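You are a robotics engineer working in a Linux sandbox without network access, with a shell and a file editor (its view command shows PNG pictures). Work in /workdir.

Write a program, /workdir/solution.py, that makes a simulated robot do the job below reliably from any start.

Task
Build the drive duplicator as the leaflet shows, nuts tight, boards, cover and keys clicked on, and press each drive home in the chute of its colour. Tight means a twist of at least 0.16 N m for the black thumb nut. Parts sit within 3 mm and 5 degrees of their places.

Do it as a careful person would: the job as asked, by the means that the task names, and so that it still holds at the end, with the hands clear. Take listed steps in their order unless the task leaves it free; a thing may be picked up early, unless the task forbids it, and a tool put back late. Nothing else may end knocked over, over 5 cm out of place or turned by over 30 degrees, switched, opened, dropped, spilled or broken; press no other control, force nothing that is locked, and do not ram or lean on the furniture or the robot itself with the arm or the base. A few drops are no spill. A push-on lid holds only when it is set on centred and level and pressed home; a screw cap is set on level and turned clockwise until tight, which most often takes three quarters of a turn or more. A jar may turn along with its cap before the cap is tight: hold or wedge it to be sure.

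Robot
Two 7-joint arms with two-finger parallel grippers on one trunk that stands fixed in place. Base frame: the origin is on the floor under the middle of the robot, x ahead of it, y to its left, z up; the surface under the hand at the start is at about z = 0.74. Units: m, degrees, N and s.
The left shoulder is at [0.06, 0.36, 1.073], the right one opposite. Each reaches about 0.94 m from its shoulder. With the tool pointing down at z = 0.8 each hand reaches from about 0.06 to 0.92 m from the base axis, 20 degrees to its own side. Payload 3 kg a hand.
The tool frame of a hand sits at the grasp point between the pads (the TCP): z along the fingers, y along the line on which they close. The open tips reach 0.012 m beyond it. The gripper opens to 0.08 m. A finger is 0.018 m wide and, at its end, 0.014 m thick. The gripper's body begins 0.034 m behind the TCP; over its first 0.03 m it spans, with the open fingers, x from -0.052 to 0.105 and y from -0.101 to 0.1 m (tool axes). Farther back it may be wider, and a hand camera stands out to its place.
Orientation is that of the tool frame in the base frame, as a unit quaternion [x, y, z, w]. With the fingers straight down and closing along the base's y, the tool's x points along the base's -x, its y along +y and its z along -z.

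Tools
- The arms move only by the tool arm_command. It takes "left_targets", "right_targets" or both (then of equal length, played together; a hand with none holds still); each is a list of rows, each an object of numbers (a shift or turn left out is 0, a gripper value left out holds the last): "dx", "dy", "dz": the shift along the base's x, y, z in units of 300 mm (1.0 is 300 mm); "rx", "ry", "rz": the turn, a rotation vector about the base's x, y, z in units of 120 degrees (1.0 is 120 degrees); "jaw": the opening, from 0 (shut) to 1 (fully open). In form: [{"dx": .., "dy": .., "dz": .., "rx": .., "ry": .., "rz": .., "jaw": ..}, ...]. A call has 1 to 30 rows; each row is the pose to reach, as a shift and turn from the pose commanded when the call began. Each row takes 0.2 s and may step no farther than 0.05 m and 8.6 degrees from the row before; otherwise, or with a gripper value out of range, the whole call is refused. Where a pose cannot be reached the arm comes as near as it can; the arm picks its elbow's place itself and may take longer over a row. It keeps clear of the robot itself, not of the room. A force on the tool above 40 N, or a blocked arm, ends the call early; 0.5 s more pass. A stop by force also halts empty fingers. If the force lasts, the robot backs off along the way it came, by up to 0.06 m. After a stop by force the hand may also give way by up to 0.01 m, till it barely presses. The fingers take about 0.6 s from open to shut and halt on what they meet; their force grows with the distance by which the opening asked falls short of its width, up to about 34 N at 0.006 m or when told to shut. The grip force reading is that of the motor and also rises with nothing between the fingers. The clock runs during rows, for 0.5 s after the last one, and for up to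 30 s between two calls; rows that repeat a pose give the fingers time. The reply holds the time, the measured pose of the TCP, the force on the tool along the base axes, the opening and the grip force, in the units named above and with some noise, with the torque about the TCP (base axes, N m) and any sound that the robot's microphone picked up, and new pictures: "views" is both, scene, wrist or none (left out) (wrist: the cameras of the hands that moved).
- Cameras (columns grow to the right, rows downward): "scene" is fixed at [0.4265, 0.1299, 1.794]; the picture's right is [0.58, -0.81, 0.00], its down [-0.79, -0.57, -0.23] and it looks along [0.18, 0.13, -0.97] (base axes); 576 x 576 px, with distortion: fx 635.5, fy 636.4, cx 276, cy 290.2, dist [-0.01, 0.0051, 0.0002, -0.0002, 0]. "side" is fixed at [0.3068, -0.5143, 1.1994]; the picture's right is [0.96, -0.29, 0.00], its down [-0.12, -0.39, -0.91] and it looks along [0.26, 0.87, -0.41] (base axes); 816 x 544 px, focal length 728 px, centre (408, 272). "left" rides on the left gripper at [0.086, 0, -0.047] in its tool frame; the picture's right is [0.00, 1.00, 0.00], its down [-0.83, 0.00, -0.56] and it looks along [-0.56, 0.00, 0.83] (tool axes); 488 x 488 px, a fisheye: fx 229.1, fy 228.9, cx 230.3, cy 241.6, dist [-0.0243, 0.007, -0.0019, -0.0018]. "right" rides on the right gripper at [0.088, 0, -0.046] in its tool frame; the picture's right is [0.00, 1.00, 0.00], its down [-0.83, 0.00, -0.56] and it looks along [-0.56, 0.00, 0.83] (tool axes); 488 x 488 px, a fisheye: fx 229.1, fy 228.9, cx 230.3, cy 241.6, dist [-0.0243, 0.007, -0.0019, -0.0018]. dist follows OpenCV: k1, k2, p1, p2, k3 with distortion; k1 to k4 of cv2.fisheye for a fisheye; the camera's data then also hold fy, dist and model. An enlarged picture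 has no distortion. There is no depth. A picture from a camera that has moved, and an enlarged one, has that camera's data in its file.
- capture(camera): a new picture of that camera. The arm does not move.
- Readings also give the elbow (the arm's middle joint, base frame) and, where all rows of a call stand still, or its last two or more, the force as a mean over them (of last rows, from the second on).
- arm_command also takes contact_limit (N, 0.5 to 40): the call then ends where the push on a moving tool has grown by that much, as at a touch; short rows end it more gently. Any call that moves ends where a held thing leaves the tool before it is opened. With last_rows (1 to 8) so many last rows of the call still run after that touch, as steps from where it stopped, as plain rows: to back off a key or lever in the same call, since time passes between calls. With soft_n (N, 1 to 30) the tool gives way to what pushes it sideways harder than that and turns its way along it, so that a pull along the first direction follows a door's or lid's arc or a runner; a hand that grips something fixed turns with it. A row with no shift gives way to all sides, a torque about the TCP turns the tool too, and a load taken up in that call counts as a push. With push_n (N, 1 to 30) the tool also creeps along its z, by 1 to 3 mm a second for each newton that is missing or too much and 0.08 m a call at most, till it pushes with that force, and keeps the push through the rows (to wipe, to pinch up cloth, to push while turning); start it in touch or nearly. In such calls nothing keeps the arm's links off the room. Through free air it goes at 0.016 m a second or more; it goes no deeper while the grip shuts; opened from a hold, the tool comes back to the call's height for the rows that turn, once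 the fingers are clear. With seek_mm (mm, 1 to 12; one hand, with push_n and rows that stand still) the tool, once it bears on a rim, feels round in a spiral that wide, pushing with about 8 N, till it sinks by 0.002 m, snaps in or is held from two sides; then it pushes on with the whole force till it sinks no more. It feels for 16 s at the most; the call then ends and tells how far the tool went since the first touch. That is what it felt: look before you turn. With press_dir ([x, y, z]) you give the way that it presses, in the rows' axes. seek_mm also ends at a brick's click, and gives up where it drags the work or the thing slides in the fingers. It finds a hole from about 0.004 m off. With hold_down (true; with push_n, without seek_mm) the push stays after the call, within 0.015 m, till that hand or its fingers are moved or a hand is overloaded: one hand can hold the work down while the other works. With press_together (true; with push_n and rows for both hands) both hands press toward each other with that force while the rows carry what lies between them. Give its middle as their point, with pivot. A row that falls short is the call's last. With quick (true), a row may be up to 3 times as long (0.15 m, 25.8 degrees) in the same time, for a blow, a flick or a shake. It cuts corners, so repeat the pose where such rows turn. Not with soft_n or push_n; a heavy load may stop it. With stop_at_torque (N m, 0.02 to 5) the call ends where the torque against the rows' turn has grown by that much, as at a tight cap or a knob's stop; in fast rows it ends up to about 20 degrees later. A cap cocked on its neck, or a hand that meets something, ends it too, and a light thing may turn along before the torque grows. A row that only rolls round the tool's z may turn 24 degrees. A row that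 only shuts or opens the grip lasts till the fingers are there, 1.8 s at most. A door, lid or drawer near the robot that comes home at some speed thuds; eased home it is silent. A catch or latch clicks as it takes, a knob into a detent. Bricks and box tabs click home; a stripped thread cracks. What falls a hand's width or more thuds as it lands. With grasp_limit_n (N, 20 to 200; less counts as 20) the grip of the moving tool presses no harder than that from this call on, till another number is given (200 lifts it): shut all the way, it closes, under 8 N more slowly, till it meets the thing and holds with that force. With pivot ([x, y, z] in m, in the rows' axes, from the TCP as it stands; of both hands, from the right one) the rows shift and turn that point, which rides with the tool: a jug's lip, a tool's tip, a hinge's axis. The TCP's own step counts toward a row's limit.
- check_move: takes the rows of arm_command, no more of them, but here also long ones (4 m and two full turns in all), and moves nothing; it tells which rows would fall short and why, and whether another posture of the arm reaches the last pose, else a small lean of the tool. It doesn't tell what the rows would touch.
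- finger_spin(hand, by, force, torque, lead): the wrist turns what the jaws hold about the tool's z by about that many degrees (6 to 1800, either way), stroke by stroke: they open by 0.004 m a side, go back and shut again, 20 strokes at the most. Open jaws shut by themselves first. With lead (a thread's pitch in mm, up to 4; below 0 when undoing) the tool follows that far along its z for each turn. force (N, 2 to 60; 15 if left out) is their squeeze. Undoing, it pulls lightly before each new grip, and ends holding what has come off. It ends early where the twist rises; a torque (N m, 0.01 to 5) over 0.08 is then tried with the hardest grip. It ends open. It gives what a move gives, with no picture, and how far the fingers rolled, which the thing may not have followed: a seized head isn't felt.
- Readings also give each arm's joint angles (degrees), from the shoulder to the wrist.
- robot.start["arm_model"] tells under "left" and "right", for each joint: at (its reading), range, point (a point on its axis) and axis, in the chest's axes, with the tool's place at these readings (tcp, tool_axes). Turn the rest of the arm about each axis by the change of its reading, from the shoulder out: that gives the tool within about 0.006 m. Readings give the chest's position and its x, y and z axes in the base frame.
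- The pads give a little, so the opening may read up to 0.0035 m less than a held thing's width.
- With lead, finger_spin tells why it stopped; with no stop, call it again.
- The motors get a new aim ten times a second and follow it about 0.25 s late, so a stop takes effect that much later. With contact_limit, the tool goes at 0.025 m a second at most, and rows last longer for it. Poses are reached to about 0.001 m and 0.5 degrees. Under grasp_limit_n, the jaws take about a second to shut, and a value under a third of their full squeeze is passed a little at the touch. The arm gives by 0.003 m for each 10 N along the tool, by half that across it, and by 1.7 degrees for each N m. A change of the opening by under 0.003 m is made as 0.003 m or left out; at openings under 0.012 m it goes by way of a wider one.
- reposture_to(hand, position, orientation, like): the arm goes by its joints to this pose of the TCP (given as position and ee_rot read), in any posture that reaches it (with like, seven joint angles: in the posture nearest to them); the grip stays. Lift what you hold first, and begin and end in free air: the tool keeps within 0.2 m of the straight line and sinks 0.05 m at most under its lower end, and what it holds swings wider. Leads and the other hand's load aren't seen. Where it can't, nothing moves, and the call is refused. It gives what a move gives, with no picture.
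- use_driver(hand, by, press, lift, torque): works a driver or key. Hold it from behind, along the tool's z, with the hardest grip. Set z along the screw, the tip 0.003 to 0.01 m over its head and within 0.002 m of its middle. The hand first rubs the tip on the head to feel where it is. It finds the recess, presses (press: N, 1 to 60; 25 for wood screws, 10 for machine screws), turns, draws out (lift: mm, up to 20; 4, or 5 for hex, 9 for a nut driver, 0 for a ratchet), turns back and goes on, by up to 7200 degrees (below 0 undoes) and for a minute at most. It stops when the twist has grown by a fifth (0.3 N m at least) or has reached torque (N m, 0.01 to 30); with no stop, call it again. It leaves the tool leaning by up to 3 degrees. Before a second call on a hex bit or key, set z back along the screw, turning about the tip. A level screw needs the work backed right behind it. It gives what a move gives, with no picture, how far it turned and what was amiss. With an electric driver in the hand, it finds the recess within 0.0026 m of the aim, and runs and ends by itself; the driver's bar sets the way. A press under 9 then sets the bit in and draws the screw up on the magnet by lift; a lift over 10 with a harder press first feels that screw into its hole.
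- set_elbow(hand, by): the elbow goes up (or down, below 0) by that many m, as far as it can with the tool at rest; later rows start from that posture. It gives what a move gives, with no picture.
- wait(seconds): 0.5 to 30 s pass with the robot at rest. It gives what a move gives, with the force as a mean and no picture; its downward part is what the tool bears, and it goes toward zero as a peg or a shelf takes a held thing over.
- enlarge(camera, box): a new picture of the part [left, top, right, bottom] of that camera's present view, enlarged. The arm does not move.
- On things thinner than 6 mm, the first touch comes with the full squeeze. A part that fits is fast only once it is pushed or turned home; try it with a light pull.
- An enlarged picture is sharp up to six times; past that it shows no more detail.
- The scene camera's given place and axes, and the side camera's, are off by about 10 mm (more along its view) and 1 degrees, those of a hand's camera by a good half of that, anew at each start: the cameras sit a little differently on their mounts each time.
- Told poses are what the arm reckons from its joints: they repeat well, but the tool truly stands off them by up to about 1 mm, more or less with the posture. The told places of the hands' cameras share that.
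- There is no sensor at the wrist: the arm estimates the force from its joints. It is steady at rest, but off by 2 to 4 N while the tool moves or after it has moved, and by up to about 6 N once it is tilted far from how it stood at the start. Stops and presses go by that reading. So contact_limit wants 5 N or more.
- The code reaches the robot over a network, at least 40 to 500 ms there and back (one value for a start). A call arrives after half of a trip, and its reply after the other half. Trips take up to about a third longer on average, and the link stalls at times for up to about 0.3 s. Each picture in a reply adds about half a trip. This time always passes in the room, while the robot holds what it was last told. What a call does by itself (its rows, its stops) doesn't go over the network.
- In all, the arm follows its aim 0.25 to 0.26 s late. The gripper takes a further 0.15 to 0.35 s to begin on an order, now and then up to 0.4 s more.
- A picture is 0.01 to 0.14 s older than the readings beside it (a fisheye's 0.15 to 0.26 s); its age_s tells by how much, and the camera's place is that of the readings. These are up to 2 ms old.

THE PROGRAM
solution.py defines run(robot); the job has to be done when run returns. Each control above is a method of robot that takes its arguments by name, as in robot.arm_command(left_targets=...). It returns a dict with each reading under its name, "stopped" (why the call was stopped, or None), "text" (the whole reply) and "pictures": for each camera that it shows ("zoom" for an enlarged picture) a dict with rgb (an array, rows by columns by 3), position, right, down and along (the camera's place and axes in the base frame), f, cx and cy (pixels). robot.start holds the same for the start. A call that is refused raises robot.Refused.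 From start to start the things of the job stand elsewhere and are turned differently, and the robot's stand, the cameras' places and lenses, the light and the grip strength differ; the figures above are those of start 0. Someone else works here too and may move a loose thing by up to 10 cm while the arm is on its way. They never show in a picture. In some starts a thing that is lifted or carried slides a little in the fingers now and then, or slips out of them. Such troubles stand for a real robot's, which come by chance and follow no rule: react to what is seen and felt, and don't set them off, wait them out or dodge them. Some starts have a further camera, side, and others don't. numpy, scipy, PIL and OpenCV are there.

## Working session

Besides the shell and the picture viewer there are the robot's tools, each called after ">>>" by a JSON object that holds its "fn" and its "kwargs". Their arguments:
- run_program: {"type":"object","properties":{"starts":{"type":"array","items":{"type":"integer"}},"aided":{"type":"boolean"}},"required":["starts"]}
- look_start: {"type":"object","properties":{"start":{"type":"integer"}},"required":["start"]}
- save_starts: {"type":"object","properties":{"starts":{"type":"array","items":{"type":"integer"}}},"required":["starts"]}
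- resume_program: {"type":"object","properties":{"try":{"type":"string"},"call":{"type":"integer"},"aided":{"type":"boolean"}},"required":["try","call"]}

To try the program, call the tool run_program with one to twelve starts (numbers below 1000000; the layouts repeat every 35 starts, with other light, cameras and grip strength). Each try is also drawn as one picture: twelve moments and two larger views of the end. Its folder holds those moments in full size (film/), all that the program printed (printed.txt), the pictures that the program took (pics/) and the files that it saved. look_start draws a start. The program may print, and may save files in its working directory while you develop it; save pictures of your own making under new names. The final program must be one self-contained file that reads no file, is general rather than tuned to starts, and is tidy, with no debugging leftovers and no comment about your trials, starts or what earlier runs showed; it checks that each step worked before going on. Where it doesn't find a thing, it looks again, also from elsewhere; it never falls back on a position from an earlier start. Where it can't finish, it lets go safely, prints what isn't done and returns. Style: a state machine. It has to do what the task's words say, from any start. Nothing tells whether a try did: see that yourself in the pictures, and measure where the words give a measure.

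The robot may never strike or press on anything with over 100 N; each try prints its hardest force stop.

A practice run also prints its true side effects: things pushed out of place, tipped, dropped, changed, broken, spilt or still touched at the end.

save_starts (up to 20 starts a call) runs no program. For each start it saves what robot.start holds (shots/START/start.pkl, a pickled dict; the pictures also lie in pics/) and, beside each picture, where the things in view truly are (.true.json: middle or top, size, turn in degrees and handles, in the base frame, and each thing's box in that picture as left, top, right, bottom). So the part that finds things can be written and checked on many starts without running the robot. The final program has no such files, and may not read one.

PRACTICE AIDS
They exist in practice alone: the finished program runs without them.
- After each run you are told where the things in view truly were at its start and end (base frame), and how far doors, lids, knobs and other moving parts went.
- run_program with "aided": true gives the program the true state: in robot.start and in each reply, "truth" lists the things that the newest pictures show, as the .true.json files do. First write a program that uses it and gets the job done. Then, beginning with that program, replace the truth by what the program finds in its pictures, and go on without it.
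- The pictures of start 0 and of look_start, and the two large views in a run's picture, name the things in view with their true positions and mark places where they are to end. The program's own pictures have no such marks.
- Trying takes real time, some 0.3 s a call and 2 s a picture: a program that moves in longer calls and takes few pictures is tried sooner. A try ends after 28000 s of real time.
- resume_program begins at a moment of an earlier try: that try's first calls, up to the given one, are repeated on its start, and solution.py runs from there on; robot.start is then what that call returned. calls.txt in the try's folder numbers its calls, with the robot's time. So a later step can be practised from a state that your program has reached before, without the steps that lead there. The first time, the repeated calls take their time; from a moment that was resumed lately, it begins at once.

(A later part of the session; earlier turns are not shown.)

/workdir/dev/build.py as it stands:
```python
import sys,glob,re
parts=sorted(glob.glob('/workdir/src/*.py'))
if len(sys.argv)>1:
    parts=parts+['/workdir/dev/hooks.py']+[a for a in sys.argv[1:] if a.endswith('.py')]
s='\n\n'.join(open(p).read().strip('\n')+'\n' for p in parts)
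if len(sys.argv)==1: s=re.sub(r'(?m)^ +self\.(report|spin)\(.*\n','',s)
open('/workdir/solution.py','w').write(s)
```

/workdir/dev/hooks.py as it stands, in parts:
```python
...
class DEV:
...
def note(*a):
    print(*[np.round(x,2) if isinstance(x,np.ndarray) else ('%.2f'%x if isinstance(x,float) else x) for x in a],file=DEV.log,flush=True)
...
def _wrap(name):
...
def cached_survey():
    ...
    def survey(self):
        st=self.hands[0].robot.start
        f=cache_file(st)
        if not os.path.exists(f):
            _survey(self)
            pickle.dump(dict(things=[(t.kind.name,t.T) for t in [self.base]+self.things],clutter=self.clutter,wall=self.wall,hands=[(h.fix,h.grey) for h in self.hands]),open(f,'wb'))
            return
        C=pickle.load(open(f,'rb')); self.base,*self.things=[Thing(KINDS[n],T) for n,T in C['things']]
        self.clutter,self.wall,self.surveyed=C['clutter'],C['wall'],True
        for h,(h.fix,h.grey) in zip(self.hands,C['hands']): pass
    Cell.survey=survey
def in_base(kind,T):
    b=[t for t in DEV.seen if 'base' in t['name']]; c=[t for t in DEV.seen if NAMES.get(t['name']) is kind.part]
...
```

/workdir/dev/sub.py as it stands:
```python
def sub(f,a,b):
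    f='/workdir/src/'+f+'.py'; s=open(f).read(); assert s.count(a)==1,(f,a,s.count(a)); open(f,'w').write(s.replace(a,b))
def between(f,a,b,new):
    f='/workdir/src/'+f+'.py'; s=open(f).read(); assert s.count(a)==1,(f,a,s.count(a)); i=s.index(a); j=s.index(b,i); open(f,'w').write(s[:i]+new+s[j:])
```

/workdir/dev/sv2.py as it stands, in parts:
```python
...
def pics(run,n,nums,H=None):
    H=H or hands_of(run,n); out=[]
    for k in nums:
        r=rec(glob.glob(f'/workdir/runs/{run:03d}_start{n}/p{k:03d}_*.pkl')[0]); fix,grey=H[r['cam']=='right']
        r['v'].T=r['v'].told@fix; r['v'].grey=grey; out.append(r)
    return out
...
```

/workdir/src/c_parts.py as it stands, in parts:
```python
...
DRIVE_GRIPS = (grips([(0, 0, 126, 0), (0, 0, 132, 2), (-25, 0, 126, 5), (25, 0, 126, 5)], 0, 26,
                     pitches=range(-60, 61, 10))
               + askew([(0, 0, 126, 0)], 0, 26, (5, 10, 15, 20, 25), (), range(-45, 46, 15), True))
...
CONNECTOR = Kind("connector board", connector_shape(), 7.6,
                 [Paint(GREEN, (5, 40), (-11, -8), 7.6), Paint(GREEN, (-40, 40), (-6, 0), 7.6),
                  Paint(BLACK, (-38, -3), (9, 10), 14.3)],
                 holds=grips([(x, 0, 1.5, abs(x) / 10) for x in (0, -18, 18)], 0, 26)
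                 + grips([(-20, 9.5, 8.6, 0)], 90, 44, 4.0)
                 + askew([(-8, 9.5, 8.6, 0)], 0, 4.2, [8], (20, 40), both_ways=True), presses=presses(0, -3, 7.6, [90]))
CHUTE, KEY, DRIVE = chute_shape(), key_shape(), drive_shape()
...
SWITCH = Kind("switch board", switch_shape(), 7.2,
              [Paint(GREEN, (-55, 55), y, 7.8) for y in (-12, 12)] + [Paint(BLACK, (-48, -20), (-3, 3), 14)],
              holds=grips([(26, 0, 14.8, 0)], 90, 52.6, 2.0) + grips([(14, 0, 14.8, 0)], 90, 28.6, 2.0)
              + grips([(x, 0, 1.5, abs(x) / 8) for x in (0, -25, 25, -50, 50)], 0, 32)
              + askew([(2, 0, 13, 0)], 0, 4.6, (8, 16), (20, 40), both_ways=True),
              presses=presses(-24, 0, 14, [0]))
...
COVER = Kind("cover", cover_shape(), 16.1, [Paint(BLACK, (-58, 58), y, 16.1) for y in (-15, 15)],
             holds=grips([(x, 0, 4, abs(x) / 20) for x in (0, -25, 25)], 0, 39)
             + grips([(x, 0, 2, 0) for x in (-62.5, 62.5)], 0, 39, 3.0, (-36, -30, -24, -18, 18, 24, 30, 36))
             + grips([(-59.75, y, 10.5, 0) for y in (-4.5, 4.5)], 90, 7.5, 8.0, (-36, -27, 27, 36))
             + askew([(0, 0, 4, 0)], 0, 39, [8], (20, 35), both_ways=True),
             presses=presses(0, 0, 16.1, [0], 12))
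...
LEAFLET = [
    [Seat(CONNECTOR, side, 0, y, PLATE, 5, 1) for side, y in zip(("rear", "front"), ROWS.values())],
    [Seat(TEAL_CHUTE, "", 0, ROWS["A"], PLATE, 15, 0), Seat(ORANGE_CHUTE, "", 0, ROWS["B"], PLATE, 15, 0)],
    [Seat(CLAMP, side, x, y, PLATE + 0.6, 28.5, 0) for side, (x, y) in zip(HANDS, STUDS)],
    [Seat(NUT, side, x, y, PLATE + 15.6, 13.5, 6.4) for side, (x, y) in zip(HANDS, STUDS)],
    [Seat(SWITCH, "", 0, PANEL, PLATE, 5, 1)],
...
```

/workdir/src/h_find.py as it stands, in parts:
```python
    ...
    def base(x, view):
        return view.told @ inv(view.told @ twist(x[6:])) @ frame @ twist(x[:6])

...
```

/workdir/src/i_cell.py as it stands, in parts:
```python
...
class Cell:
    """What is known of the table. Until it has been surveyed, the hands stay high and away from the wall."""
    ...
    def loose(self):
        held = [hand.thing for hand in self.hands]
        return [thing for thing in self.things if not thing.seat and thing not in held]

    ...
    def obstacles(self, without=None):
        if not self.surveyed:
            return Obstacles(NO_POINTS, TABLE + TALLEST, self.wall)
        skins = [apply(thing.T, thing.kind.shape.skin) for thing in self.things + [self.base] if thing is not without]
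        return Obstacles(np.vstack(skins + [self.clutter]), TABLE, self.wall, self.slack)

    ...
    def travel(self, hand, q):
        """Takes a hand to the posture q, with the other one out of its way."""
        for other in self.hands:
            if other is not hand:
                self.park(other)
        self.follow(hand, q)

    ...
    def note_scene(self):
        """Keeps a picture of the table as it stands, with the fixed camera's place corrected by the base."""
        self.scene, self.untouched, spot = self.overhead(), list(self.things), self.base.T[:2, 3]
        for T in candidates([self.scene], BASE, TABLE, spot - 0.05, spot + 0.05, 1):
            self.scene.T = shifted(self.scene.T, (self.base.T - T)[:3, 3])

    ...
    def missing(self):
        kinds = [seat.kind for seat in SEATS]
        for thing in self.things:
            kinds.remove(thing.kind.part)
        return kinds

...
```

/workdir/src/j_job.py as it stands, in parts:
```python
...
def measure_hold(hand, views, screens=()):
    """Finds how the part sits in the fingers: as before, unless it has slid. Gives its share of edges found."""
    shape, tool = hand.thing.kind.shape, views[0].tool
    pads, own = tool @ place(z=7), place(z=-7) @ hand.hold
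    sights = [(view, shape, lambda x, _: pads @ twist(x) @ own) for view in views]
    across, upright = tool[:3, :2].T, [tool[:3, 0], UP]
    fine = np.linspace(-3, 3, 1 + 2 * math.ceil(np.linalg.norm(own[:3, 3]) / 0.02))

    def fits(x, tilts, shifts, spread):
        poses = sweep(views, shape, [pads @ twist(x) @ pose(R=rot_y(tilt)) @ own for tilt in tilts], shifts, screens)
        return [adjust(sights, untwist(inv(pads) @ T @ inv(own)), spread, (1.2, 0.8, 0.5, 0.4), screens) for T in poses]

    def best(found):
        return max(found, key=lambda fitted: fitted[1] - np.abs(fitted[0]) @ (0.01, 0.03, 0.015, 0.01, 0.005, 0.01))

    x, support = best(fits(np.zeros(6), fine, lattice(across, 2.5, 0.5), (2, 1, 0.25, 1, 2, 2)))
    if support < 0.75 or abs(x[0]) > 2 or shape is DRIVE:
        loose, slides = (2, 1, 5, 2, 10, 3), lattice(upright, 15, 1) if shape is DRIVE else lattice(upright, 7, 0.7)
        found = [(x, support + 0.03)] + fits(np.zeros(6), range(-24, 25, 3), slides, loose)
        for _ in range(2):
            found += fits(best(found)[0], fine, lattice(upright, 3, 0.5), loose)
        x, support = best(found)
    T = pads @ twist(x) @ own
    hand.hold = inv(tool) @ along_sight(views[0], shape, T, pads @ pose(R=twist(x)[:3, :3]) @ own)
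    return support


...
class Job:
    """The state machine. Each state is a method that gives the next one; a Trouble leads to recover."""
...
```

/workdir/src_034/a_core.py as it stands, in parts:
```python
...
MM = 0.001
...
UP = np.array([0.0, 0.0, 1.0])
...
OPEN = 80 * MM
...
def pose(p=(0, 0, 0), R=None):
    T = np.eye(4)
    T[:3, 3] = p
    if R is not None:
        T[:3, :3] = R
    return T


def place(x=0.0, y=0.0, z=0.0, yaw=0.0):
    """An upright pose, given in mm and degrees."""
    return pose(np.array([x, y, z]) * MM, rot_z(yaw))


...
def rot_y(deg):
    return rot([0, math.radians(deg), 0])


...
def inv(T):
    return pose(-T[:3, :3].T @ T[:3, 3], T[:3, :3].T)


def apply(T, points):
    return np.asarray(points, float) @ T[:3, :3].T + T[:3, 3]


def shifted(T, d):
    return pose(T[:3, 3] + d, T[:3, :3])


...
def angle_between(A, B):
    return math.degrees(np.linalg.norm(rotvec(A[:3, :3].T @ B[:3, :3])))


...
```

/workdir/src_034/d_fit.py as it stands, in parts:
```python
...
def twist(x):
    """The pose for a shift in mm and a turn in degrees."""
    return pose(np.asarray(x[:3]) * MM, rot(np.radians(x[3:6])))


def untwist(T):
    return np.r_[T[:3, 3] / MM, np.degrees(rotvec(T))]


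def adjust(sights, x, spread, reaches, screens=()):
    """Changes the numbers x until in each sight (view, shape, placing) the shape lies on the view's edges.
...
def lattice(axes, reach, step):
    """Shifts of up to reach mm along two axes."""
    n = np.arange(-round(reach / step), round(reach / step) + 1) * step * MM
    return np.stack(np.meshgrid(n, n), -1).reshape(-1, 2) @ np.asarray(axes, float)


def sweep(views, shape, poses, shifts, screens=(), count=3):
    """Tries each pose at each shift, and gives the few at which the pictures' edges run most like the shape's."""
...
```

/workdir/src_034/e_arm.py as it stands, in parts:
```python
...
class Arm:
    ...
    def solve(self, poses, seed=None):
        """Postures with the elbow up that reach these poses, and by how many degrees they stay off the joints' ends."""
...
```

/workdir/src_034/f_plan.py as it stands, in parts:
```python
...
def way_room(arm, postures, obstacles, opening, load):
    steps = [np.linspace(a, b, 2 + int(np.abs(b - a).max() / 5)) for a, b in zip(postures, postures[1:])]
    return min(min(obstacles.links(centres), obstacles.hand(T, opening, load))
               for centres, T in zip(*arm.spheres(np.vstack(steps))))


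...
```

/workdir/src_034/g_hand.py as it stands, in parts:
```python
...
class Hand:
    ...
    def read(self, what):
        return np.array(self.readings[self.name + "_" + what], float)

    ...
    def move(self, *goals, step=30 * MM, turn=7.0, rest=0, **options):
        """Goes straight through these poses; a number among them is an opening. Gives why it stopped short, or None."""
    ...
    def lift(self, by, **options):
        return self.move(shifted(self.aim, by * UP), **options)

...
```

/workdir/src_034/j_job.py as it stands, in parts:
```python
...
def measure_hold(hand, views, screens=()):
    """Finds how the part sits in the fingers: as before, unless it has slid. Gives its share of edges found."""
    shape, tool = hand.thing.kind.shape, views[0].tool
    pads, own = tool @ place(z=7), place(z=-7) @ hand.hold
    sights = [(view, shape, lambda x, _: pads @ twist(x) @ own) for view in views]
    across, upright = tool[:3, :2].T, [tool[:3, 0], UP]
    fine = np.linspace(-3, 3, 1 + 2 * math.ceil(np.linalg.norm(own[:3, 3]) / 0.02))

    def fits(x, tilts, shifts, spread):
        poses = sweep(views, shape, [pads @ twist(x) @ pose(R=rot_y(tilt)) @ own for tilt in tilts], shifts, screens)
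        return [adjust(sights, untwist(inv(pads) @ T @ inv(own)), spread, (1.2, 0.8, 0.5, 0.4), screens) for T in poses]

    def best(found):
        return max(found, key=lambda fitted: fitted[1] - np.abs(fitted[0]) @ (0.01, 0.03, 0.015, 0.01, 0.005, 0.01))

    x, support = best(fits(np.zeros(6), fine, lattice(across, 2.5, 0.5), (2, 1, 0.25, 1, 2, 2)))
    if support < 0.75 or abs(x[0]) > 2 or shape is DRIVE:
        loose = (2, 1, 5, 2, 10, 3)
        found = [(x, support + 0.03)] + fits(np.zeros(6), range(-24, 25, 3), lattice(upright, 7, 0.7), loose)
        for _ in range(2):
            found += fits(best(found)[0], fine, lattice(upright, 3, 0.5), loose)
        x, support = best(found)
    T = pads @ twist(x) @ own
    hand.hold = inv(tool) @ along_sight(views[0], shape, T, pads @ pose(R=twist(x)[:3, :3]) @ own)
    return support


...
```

View /workdir/v/a.png

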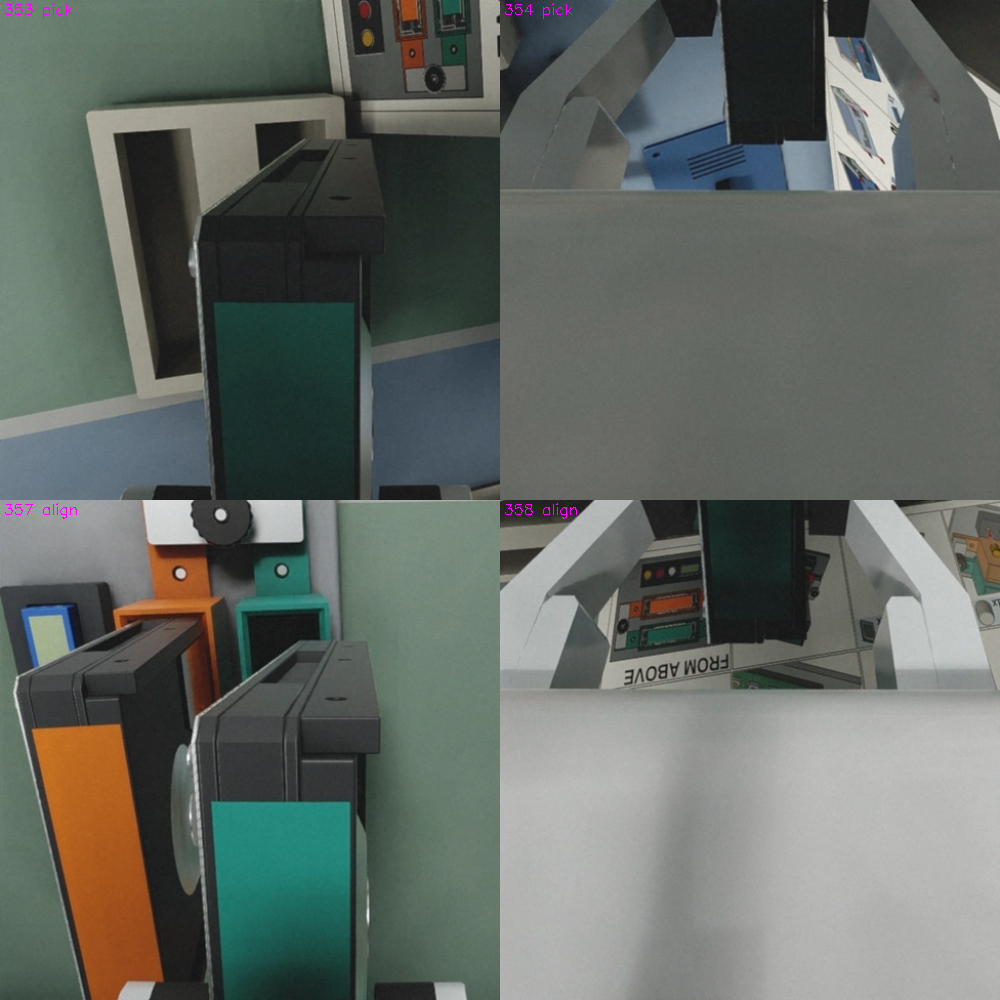

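```bash
cd /workdir; cat > dev/t79.py <<'EOF'
exec(open("/workdir/dev/sv2.py").read())
import time
gs=[g for g in DRIVE_GRIPS if abs(angle_between(g.T,g.first)-15)<1 and np.allclose(g.T[:3,2],[-.26,0,-.97],atol=.02)]
g=gs[0]
for nums in ([355,356],[360,361,362]):
    R=pics(35,47,nums); views=[r['v'] for r in R]; tool=views[0].tool; t=[t for t in R[0]['truth'] if t['name']=='source drive'][0]
    pads,own=tool@place(z=7),place(z=-7)@inv(g.T); sights=[(v,DRIVE,lambda x,_:pads@twist(x)@own) for v in views]; out=[]
    for tilt in range(-14,15,2):
        for T in sweep(views,DRIVE,[pads@pose(R=rot_y(tilt))@own],lattice([tool[:3,0],UP],15,1),count=1):
            x,s=adjust(sights,untwist(inv(pads)@T@inv(own)),(2,1,5,2,10,3),(1.2,.8,.5,.4))
            T=pads@twist(x)@own; print(tilt,'%.2f'%s,x.round(1),((np.array(t['centre'])-apply(T,DRIVE.middle))*1e3).round(1))
EOF
python3 dev/t79.py; grep -n "def drive_shape" -A28 src/c_parts.py; sed -n 44,150p src/d_fit.py
```

```text
-14 0.81 [  0.3   0.6  -2.   -1.9 -12.1  -0.3] [-11.1  -1.6  -8.1]
-12 0.68 [ 1.5  0.6 -1.2 -1.8 -8.6 -0.2] [-6.2 -1.7 -6.9]
-10 0.73 [  0.8   0.3  -1.5  -0.8 -10.5  -0.1] [-9.  -0.3 -7.2]
-8 0.73 [ 2.2  0.7 -0.4 -2.3 -6.1 -0.5] [-2.9 -2.6 -6.2]
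-6 0.76 [ 1.2 -0.3  1.4  1.5 -5.3  0.9] [-2.3  2.4 -3.5]
-4 0.74 [ 2.9 -0.1  0.4  0.7 -3.9  0.7] [ 0.4  1.4 -4.9]
-2 0.58 [-9.6 -0.3  2.8  1.1 -2.3  0.7] [-9.4  1.6  0.7]
0 0.51 [-6.8  0.2  0.8 -0.8  0.2  0.2] [-4.6 -0.8 -2.2]
2 0.55 [-15.6  -0.3   2.9   0.6   2.    0.4] [-10.7   0.8   2.1]
4 0.60 [-15.5  -0.1   1.8   0.1   3.8   0.4] [-9.   0.3  0.8]
6 0.48 [-14.9   0.    0.7  -0.3   6.    0.3] [-6.5 -0.2 -0.6]
8 0.57 [-6.9  0.  -3.1  0.1  7.9  0.4] [ 2.3  0.7 -6.5]
10 0.52 [12.5 -0.4  1.9  1.8  9.8  0.6] [24.4  2.3 -6.6]
12 0.53 [14.8 -0.3  0.8  1.1 11.7  0. ] [28.1  1.6 -8.7]
14 0.53 [-4.4  0.  -2.7  0.2 14.   0.5] [11.   0.7 -8. ]
-14 0.72 [ 1.1  0.8 -0.2 -2.5 -7.8 -0.5] [-6.5 -2.2 -4.9]
-12 0.70 [ 1.8  0.6 -1.5 -1.7 -8.5 -0.3] [-7.2 -1.1 -6.2]
-10 0.70 [ -0.1   0.2  -0.3  -0.2 -10.4   0.1] [-10.2   0.8  -4. ]
-8 0.81 [ 2.   0.6 -0.1 -1.8 -6.1 -0.3] [-3.9 -1.4 -5.4]
-6 0.82 [ 1.5  0.1  1.2 -0.2 -5.3  0.4] [-2.9  0.6 -3.8]
-4 0.82 [ 3.1  0.1  0.1 -0.1 -3.9  0.3] [-0.4  0.8 -5.7]
-2 0.52 [-9.6 -0.4  2.6  1.5 -1.9  0.7] [-8.7  2.6  2. ]
0 0.55 [-7.1 -0.1  0.8  0.4  0.3  0.4] [-5.1  1.4 -1.2]
2 0.52 [-12.3  -0.1   1.4  -0.1   1.7  -0. ] [-8.   0.7  1.2]
4 0.60 [-15.   -0.1   1.1   0.1   3.6   0.4] [-8.6  1.   1.6]
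6 0.67 [-1.1  0.1 -3.7 -0.2  6.1  0.4] [ 4.   1.  -9.7]
8 0.52 [11.8 -0.4  0.6  2.3  8.   0.8] [ 19.5   3.8 -12. ]
10 0.54 [11.7 -0.4  2.2  1.7  9.9  0.4] [ 21.9   3.  -11.3]
12 0.60 [12.1 -0.4  2.7  1.6 12.1  0.3] [ 24.5   2.9 -12. ]
14 0.57 [13.1  0.   4.  -0.4 14.5 -0.1] [ 28.2   0.2 -12.6]
115:def drive_shape():
116-    s = Shape(1.5)
117-    s.solids += [Solid(rectangle(-50.8, 50.8, -11, 13), 0, 144), Solid(rectangle(-46, 46, -13, 0), 0, 141),
118-                 Solid(rectangle(-44, 44, -10, 10), 144, 147)]
119-    s.rim(rectangle(-40.2, 40.2, -9.3, 9.3), 147)
120-    s.edge((-45, -11, 144.2), (45, -11, 144.2), UP, (0, -1, 0), weight=0.3)
121-    for x in (-50.8, 50.8):
122-        out = (np.sign(x), 0, 0)
123-        s.edge((40.2 * out[0], -8.5, 147), (40.2 * out[0], 8.5, 147), UP, out, weight=2)
124-        s.edge((x, 13, 1), (x, 13, 143), out, (0, 1, 0), weight=0.3)
125-        s.edge((x, -10.5, 1), (x, -10.5, 141), out, out, weight=0.15)
126-        s.edge((x, -9, 143.8), (x, 12, 143.8), UP, out, weight=0.5)
127-        s.edge((x, -9, 0), (x, 12, 0), -UP, out, weight=1.5)
128-        rail = [(out[0] * u, v, 144) for u, v in ((45.9, 10), (45.9, 12.8), (50, 12.8))]
129-        for p, q in zip(rail, rail[1:]):
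130-            s.edge(p, q, UP, UP, weight=5)
131-        for hole in (circle(6.7, z, 1.6, 8) for z in (28.5, 70.1, 130.1)):
132-            for p, q in zip(hole, np.roll(hole, -1, 0)):
133-                s.edge((x, *p), (x, *q), out, out, weight=2.5)
134-    return s.done()
135-
136-
137-class Grip:
138-    """A way to hold a part: the tool's pose T in the part's frame and the width between the pads.
139-
140-    The tips are at (x, y, z) in mm. They close along the part's y, or along its x for a yaw of 90. Where reach or room
141-    is short, the hand meets the part askew, at the pose `first`. The part then lines up with the pads more or less.
142-    The hand comes straight down, or along the fingers if they have to slant into an opening."""
143-


class Outline:
    """The edge points of a shape at the pose T that one view shows, less those behind other things."""

    def __init__(self, view, shape, T, screens=(), most=420):
        eye = view.T[:3, 3]
        index, points = shape.visible(apply(inv(T), eye))
        world = apply(T, points)
        uv = view.project(world)
        step = view.project(world + 0.2 * MM * shape.along[index] @ T[:3, :3].T) - uv
        scale = view.f[0] * MM / np.linalg.norm(world - eye, axis=1)
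        keep = view.inside(uv, 4) & (np.linalg.norm(step, axis=1) > 0.05 * scale)
        keep &= (world - eye) @ view.T[:3, 2] > 0
        keep[keep] = ~hidden(world[keep], eye, list(screens) + view.screens)
        keep = np.flatnonzero(keep)
        if len(keep) > most:
            keep = keep[np.linspace(0, len(keep) - 1, most).astype(int)]
        self.view, self.index, self.points, self.uv = view, index[keep], points[keep], uv[keep]
        self.weight = shape.weight[self.index]
        self.along = unit(step[keep])
        self.normal = self.along[:, ::-1] * [1, -1]
        self.scale = float(np.median(scale[keep])) if len(keep) else 1.0

    def steps(self, reach):
        """The strength of the picture's steps across each edge point, up to reach pixels to either side."""
        gap = max(0.5, reach / 14)
        image = smoothed(self.view, 0.7 if gap < 1 else 1.4)
        offsets = np.arange(-math.ceil(reach / gap) - 2, math.ceil(reach / gap) + 3) * gap
        line = self.uv[:, None] + offsets[:, None] * self.normal[:, None]
        wide = np.clip(0.3 * self.scale, 1.0, 2.0)
        profile = sum(sample(image, line + k * wide * self.along[:, None]) for k in (-1, 0, 1)) / 3
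        return offsets[2:-2], np.linalg.norm(profile[:, 3:-1] + 0.5 * profile[:, 4:]
                                             - profile[:, 1:-3] - 0.5 * profile[:, :-4], axis=2) / (2 * gap)

    def match(self, reach):
        """Finds the step nearest to each edge point; a point without one gets no trust."""
        offsets, strength = self.steps(reach)
        floor = min(1.5 * np.percentile(strength, 30) + 0.004, 0.05)
        peak = np.zeros(strength.shape, bool)
        peak[:, 1:-1] = (strength[:, 1:-1] >= strength[:, :-2]) & (strength[:, 1:-1] > strength[:, 2:])
        clear = np.maximum(strength - floor, 0)
        merit = peak * clear / (clear + 0.05) * np.exp(-1.2 * (offsets / reach) ** 2)
        k = np.clip(merit.argmax(1), 1, len(offsets) - 2)
        n = np.arange(len(k))
        before, at, after = strength[n, k - 1], strength[n, k], strength[n, k + 1]
        fine = np.clip(0.5 * (before - after) / np.minimum(before - 2 * at + after, -1e-9), -0.5, 0.5)
        self.reach, self.offset = reach, offsets[k] + fine * (offsets[1] - offsets[0])
        self.found = self.uv + self.offset[:, None] * self.normal
        self.trust = (merit[n, k] > 0) * clear[n, k] / (clear[n, k] + 0.012)
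        return self

    def misses(self, T):
        return np.sum((self.view.project(apply(T, self.points)) - self.found) * self.normal, 1)

    def support(self):
        """The share of the edge points that have a step in the picture right on them."""
        near = np.abs(self.offset) < 0.7 + 0.25 * self.scale
        return float(np.sum(self.weight * near * np.minimum(1, 2 * self.trust))), float(np.sum(self.weight))


def twist(x):
    """The pose for a shift in mm and a turn in degrees."""
    return pose(np.asarray(x[:3]) * MM, rot(np.radians(x[3:6])))


def untwist(T):
    return np.r_[T[:3, 3] / MM, np.degrees(rotvec(T))]


def adjust(sights, x, spread, reaches, screens=()):
    """Changes the numbers x until in each sight (view, shape, placing) the shape lies on the view's edges.

    placing(x, view) gives the shape's pose, spread how far each number may be from nought, and reaches how
    far (mm) each round looks for an edge. Gives the numbers and the share of the edges that were found."""
    stiff = np.diag(1 / np.asarray(spread, float) ** 2)
    for reach in tuple(reaches) + (None,):
        outlines = [(Outline(view, shape, placing(x, view), screens), placing) for view, shape, placing in sights]
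        outlines = [(o.match(max(2.0, (reach or 0.5) * o.scale)), placing) for o, placing in outlines
                    if len(o.index) >= 8]
        if not outlines:
            return x, 0.0
        for _ in range(3 if reach else 0):
            normal, pull = stiff.copy(), stiff @ x
            for o, placing in outlines:
                r = o.misses(placing(x, o.view))
                J = np.stack([o.misses(placing(x + 0.02 * e, o.view)) - r for e in np.eye(len(x))], 1) / 0.02
                w = o.weight * o.trust / (1 + (r / (0.3 * o.reach)) ** 2) ** 2
                w *= min(1.0, 24 / len(r)) / (0.25 ** 2 + (0.06 * o.scale) ** 2)
                normal += J.T @ (J * w[:, None])
                pull += J.T @ (w * r)
            x = x - np.linalg.solve(normal, pull)
    found, sought = np.sum([o.support() for o, _ in outlines], 0)
    return x, found / sought


def fit(views, shape, T, spread, reaches=(2.0, 1.0, 0.5, 0.4), screens=(), prior=None):
    """The shape's pose, sought from T on, and its share of edges found.

    spread tells how far it may be from prior, in mm and degrees along the shape's own axes."""
    pivot, back = pose(shape.middle), pose(-shape.middle)
    frame = (T if prior is None else prior) @ pivot
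    sights = [(view, shape, lambda x, _: frame @ twist(x) @ back) for view in views]
    x, support = adjust(sights, untwist(inv(frame) @ T @ pivot), spread, reaches, screens)
    return frame @ twist(x) @ back, support
```

```bash
cd /workdir; cat > /tmp/ed3.py <<'EOF'
exec(open('/workdir/dev/sub.py').read())
sub('j_job','''        loose, slides = (2, 1, 5, 2, 10, 3), lattice(upright, 15, 1) if shape is DRIVE else lattice(upright, 7, 0.7)
        found = [(x, support + 0.03)] + fits(np.zeros(6), range(-24, 25, 3), slides, loose)
''','''        loose = (2, 1, 5, 2, 10, 3)
        found = [(x, support + 0.03)] + fits(np.zeros(6), range(-24, 25, 3), lattice(upright, 7, 0.7), loose)
''')
s=open('/workdir/dev/hooks.py').read()
s=s.replace('''        for h,(h.fix,h.grey) in zip(self.hands,C['hands']): pass
''','''        for h,(h.fix,h.grey) in zip(self.hands,C['hands']): pass
        self.surveyed=False; self.note_scene(); self.surveyed=True
''')
s+='''
_find_leads=Cell.find_leads
def find_leads(self):
    L=_find_leads(self); note('!! leads',[(T[:2,3]*1e3).round(0).tolist() for T in L],'for',[m.name for m in self.missing()]); return L
Cell.find_leads=find_leads
_overhead=Cell.overhead
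def overhead(self):
    v=_overhead(self); DEV.over=getattr(DEV,'over',0)+1; cv2.imwrite('over%02d.png'%DEV.over,v.rgb[...,::-1]); return v
Cell.overhead=overhead
'''
open('/workdir/dev/hooks.py','w').write(s)
EOF
python3 /tmp/ed3.py; cat dev/e17.py; cat dev/full.py; awk 'length>120{print FILENAME": "FNR}' src/*.py
```

```text
cached_survey()
DEV.keep=False
def snap(cell,k,what):
    for h in cell.hands: cell.park(h)
    h.settle(); pics=[]; tr={}
    for x in (0,192,384):
        for y in (0,192,384):
            r=h.call('enlarge',camera='scene',box=[x,y,x+192,y+192]); pics.append(r['pictures']['zoom'])
    r=h.call('capture',camera='scene'); whole=r['pictures']['scene']
    for p in pics+[whole]: p['rgb']=cv2.imencode('.png',np.ascontiguousarray(p['rgb']))[1]
    pickle.dump(dict(pics=[dict(p) for p in pics],whole=dict(whole),truth=r.get('truth'),what=what,base=cell.base.T,things=[(t.kind.name,t.T) for t in cell.things]),open('snap%02d.pkl'%k,'wb'))
    note('!! snap',k,what,[(t['name'],[round(c*1000) for c in t['centre']],t['tilt']) for t in r.get('truth',[]) if t['tilt']>3])
def run(robot):
    job=Job(robot); cell=job.cell; cell.survey(); snap(cell,0,None); snap(cell,1,None)
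    rng=np.random.default_rng(int(abs(cell.base.T[0,3])*1e5)); k=2
    for th in sorted(cell.things,key=lambda t:(t.kind.shape is DRIVE,rng.random())):
        try:
            picks=cell.approaches(th,th.T,HOVER,True); plan=cheapest(th,picks,picks)
            if not plan: continue
            job.plan,job.hand,job.thing,job.seat=plan,plan.hand,th,None; hand=plan.hand
            job.sight(); job.pick()
            for _ in range(30):
                T=shifted(hand.aim,np.r_[rng.uniform(-.09,.07,2),rng.uniform(0,.04)])
                q,e=hand.arm.solve(T,hand.posture)
                if e[0]>5 and way_room(hand.arm,[hand.posture,q[0]],cell.obstacles(th),OPEN,hand.load)>8*MM: break
            else: T=hand.aim
            hand.move(T@pose(R=rot_y(rng.uniform(-8,8))@rot_x(rng.uniform(-8,8)))); at=(hand.pose@hand.hold)[:3,3]
            hand.move(hand.width+20*MM,rest=3); hand.thing=None; cell.things.remove(th); hand.lift(0.05)
            snap(cell,k,(th.kind.name,at)); k+=1
        except Trouble as e:
            note('!! skip',e)
            for h in cell.hands:
                h.settle(); h.aim=h.pose
                if h.pose[2,3]<1.0: h.move(OPEN/2); h.thing=None; h.lift(0.06)
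exec(open('/workdir/dev/sv2.py').read())
def survey_of(run,n):
    S=stations_of(run,n); cell=Cell(Fake(n%35)); cell.face=lambda *a:None; tt=true_things(n)
    cell.base=[t for t in tt if t.kind is BASE][0]; cell.gather(S); msg=[]
    for t in tt:
        c=[e for e in cell.things if e.kind is t.kind]
        if t.kind is BASE: continue
        if not c: msg.append('MISSED '+t.kind.name); continue
        e=min(c,key=lambda e:np.linalg.norm(e.T[:3,3]-t.T[:3,3]))
        if e.kind.shape is DRIVE and angle_between(e.T,t.T)>90: e.T=e.T@place(yaw=180)
        if not alike(t.kind,e.T,t.T,7*MM,4): msg.append('OFF %s %s %.0f'%(t.kind.name,((e.T-t.T)[:3,3]*1e3).round(),yaw_of(e.T)-yaw_of(t.T)))
    if cell.missing(): msg.append('missing %s'%[k.name for k in cell.missing()])
    clouds=[stereo(s.wholes,cell.things+[cell.base]) for s in S]
    cell.clutter=np.vstack([columns(clouds,cell.things+[cell.base])]+[apply(t.T,RACK.skin()) for t in cell.things if t.kind.shape is DRIVE])
    cell.wall,cell.surveyed=left_edge([v for s in S for v in s.wholes])+0.028,True
    pickle.dump(dict(things=[(t.kind.name,t.T) for t in [cell.base]+cell.things],clutter=cell.clutter,wall=cell.wall),open(f'/workdir/dev/cache/L{n%35}.pkl','wb'))
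    if msg: print('   ',n,msg,flush=True)
    return cell
def cached(n):
    C=pickle.load(open(f'/workdir/dev/cache/L{n%35}.pkl','rb')); cell=Cell(Fake(n%35)); K={k.name:k for k in NAMES.values()}
    cell.base,*cell.things=[Thing(K[a],T) for a,T in C['things']]; cell.clutter,cell.wall,cell.surveyed=C['clutter'],C['wall'],True
    return cell
if __name__=='__main__':
    mode=sys.argv[1]; ns=list(map(int,sys.argv[2:])); RUN={n:r for r,n in SURVEYS}
    for n in ns:
        if mode=='s': t0=time.time(); survey_of(RUN[n],n); print(n,'surveyed %.0fs'%(time.time()-t0),flush=True)
        else: make=cached; go(n,mode=='v')
```

```bash
cd /workdir; cat > dev/e18.py <<'EOF'
cached_survey()
LEAFLET[:]=[LEAFLET[2],LEAFLET[3][:1],LEAFLET[4],LEAFLET[7][:2]]
_carry=Job.carry; DROPPED={}
def carry(self):
    hand,th,cell=self.hand,self.thing,self.cell; k=th.kind; rng=np.random.default_rng(int(abs(cell.base.T[0,3])*1e5)+len(DROPPED))
    key=(k,self.seat)
    if k is not SWITCH and self.seat and key not in DROPPED and sum(d[0] is k for d in DROPPED)<len([s for st in LEAFLET for s in st if s.kind is k]):
        DROPPED[key]=1; DEV.tag='drop'
        hosts=[t for t in cell.loose() if t.kind in (COVER,CONNECTOR,SWITCH)]; rng.shuffle(hosts)
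        for host in hosts:
            T=shifted(hand.aim,np.r_[host.T[:2,3]-(hand.aim@hand.hold)[:2,3]+rng.uniform(-.008,.008,2),0])
            q,e=hand.arm.solve(T,hand.posture)
            if e[0]>5 and way_room(hand.arm,[q[0],q[0]],cell.obstacles(th),OPEN,hand.load)>8*MM: break
        else: T,q=hand.aim,[hand.posture]
        note('!! dropping',k.name,'on',host.kind.name,(T[:3,3]*1e3).round())
        cell.travel(hand,q[0]); hand.move(shifted(T,-0.012*UP))
        hand.move(hand.width+8*MM,rest=3); hand.lift(0.05); hand.move(0,rest=2)
        return _carry(self)
    return _carry(self)
carry.__name__='carry'; Job.carry=carry; _wrap('carry')
EOF
(time python3 dev/full.py p 17 27) 2>&1 | tail -12 | cut -c1-250; python3 dev/build.py dev/e18.py; ls dev/cache | wc -l
```

```text
17 base [0.65 0.17] -90 wall 0.59  ~teal_drive:3 ~thumb_nut:10 ~cover:15 cover:8
27 base [0.63 0.17] -94 wall 0.59  ~orange_drive:1 ~teal_drive:0 ~thumb_nut:14 cover:8 ~red_key:26/8

real	1m50.235s
user	1m49.006s
sys	0m0.208s
68
```

>>> {"fn": "run_program", "kwargs": {"starts": [23,6,13,4], "aided": true}}

```text
start 23: the program ran to its end; ended at 1330 s after 974 calls; force stops 0; side effects: none; picture: runs/037_start23/film.png
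truly, at the start (base frame, m): duplicator base middle [0.67, 0.129, 0.759], turned -87.0 degrees; orange drive chute middle [0.799, 0.151, 0.766], turned -95.0 degrees; teal drive chute middle [0.868, 0.187, 0.766], turned 85.0 degrees; clamp bar middle [0.87, 0.322, 0.747], turned 99.0 degrees; clamp bar middle [0.536, 0.178, 0.747], turned -88.0 degrees; connector board middle [0.538, 0.072, 0.747], turned -110.0 degrees; target drive middle [0.78, -0.169, 0.817], turned -94.0 degrees; connector board middle [0.544, -0.112, 0.747], turned -74.0 degrees; source drive middle [0.832, -0.172, 0.817], turned -94.0 degrees; black thumb nut middle [0.71, 0.274, 0.746], turned 66.0 degrees; black thumb nut middle [0.68, -0.02, 0.746], turned -5.0 degrees; switch board middle [0.507, 0.384, 0.751], turned -43.0 degrees; display module middle [0.75, 0.328, 0.748], turned -12.0 degrees; switch cover middle [0.866, 0.429, 0.748], turned -92.0 degrees; white key cap middle [0.493, 0.301, 0.746], turned 133.0 degrees; red key cap middle [0.683, 0.374, 0.746], turned 169.0 degrees
truly, at the end (base frame, m):

start 6: the program ran to its end; ended at 1607 s after 1073 calls; force stops 0; side effects: none; picture: runs/037_start6/film.png
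truly, at the start (base frame, m): duplicator base middle [0.591, 0.118, 0.759], turned -95.0 degrees; orange drive chute middle [0.727, 0.111, 0.766], turned -83.0 degrees; teal drive chute middle [0.81, 0.119, 0.766], turned -79.0 degrees; clamp bar middle [0.814, 0.363, 0.747], turned -174.0 degrees; clamp bar middle [0.705, 0.265, 0.747], turned -75.0 degrees; connector board middle [0.564, -0.118, 0.747], turned 61.0 degrees; target drive middle [0.742, -0.098, 0.817], turned -94.0 degrees; connector board middle [0.439, 0.091, 0.747], turned -44.0 degrees; source drive middle [0.793, -0.102, 0.817], turned -94.0 degrees; black thumb nut middle [0.461, 0.017, 0.746], turned -126.0 degrees; black thumb nut middle [0.664, -0.144, 0.746], turned 114.0 degrees; switch board middle [0.385, 0.37, 0.751], turned -1.0 degrees; display module middle [0.745, 0.325, 0.748], turned -94.0 degrees; switch cover middle [0.572, 0.325, 0.748], turned 93.0 degrees; white key cap middle [0.638, -0.074, 0.746], turned 5.0 degrees; red key cap middle [0.416, 0.254, 0.746], turned -48.0 degrees
truly, at the end (base frame, m): duplicator base middle [0.59, 0.118, 0.759], turned -95.0 degrees; orange drive chute middle [0.727, 0.111, 0.766], turned -83.0 degrees; teal drive chute middle [0.81, 0.119, 0.766], turned -79.0 degrees; clamp bar middle [0.609, 0.029, 0.757], turned 85.0 degrees; clamp bar middle [0.625, 0.204, 0.757], turned 85.0 degrees; connector board middle [0.564, -0.118, 0.747], turned 61.0 degrees; target drive middle [0.742, -0.098, 0.817], turned -94.0 degrees; connector board middle [0.447, 0.185, 0.747], turned -46.0 degrees; source drive middle [0.793, -0.102, 0.817], turned -94.0 degrees; black thumb nut middle [0.568, 0.328, 0.762], turned -125.0 degrees; black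 thumb nut middle [0.625, 0.203, 0.771], turned 46.0 degrees; switch board middle [0.544, 0.123, 0.761], turned -95.0 degrees; display module middle [0.745, 0.325, 0.748], turned -94.0 degrees; switch cover middle [0.572, 0.325, 0.748], turned 93.0 degrees; white key cap middle [0.543, 0.121, 0.773], turned 127.0 degrees; red key cap middle [0.541, 0.097, 0.773], turned -151.0 degrees

start 13: the program ran to its end; ended at 1669 s after 1097 calls; force stops 0; side effects: none; picture: runs/037_start13/film.png
truly, at the start (base frame, m): duplicator base middle [0.63, 0.149, 0.759], turned -87.0 degrees; orange drive chute middle [0.763, 0.108, 0.766], turned -92.0 degrees; teal drive chute middle [0.824, 0.151, 0.766], turned -89.0 degrees; clamp bar middle [0.775, 0.366, 0.747], turned -15.0 degrees; clamp bar middle [0.654, 0.549, 0.747], turned 49.0 degrees; connector board middle [0.443, 0.004, 0.747], turned -8.0 degrees; target drive middle [0.722, -0.132, 0.817], turned -73.0 degrees; connector board middle [0.607, -0.12, 0.747], turned 18.0 degrees; source drive middle [0.772, -0.117, 0.817], turned -73.0 degrees; black thumb nut middle [0.526, -0.026, 0.746], turned -148.0 degrees; black thumb nut middle [0.515, 0.183, 0.746], turned 148.0 degrees; switch board middle [0.497, 0.406, 0.751], turned -114.0 degrees; display module middle [0.72, 0.338, 0.748], turned -83.0 degrees; switch cover middle [0.605, 0.418, 0.748], turned -78.0 degrees; white key cap middle [0.45, 0.243, 0.746], turned -99.0 degrees; red key cap middle [0.446, 0.168, 0.746], turned 160.0 degrees
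truly, at the end (base frame, m): duplicator base middle [0.63, 0.149, 0.759], turned -86.0 degrees; orange drive chute middle [0.763, 0.108, 0.766], turned -92.0 degrees; teal drive chute middle [0.824, 0.151, 0.766], turned -89.0 degrees; clamp bar middle [0.652, 0.239, 0.757], turned 71.0 degrees; clamp bar middle [0.662, 0.063, 0.757], turned -87.0 degrees; connector board middle [0.444, 0.004, 0.747], turned -7.0 degrees; target drive middle [0.722, -0.132, 0.817], turned -73.0 degrees; connector board middle [0.607, -0.12, 0.747], turned 18.0 degrees; source drive middle [0.772, -0.117, 0.817], turned -73.0 degrees; black thumb nut middle [0.652, 0.239, 0.771], turned -116.0 degrees; black thumb nut middle [0.515, 0.183, 0.746], turned 148.0 degrees; switch board middle [0.583, 0.146, 0.761], turned -86.0 degrees; display module middle [0.72, 0.338, 0.748], turned -83.0 degrees; switch cover middle [0.605, 0.418, 0.748], turned -78.0 degrees; white key cap middle [0.583, 0.144, 0.773], turned -141.0 degrees; red key cap middle [0.584, 0.12, 0.773], turned 121.0 degrees
Not right: the left thumb nut did not come tight

start 4: the program ran to its end; ended at 1929 s after 1429 calls; force stops 0; side effects: none; picture: runs/037_start4/film.png
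truly, at the start (base frame, m): duplicator base middle [0.608, 0.104, 0.759], turned -19.0 degrees; orange drive chute middle [0.789, 0.086, 0.766], turned -104.0 degrees; teal drive chute middle [0.876, 0.08, 0.766], turned -85.0 degrees; clamp bar middle [0.607, 0.262, 0.747], turned 82.0 degrees; clamp bar middle [0.81, 0.3, 0.747], turned 66.0 degrees; connector board middle [0.683, -0.182, 0.747], turned -170.0 degrees; target drive middle [0.804, -0.098, 0.817], turned -90.0 degrees; connector board middle [0.46, -0.189, 0.747], turned 175.0 degrees; source drive middle [0.856, -0.098, 0.817], turned -90.0 degrees; black thumb nut middle [0.413, 0.022, 0.746], turned -73.0 degrees; black thumb nut middle [0.608, -0.078, 0.746], turned 95.0 degrees; switch board middle [0.459, 0.357, 0.751], turned -47.0 degrees; display module middle [0.682, 0.316, 0.748], turned 142.0 degrees; switch cover middle [0.636, 0.414, 0.748], turned -138.0 degrees; white key cap middle [0.853, 0.461, 0.746], turned 129.0 degrees; red key cap middle [0.583, 0.326, 0.746], turned -135.0 degrees
truly, at the end (base frame, m):
```

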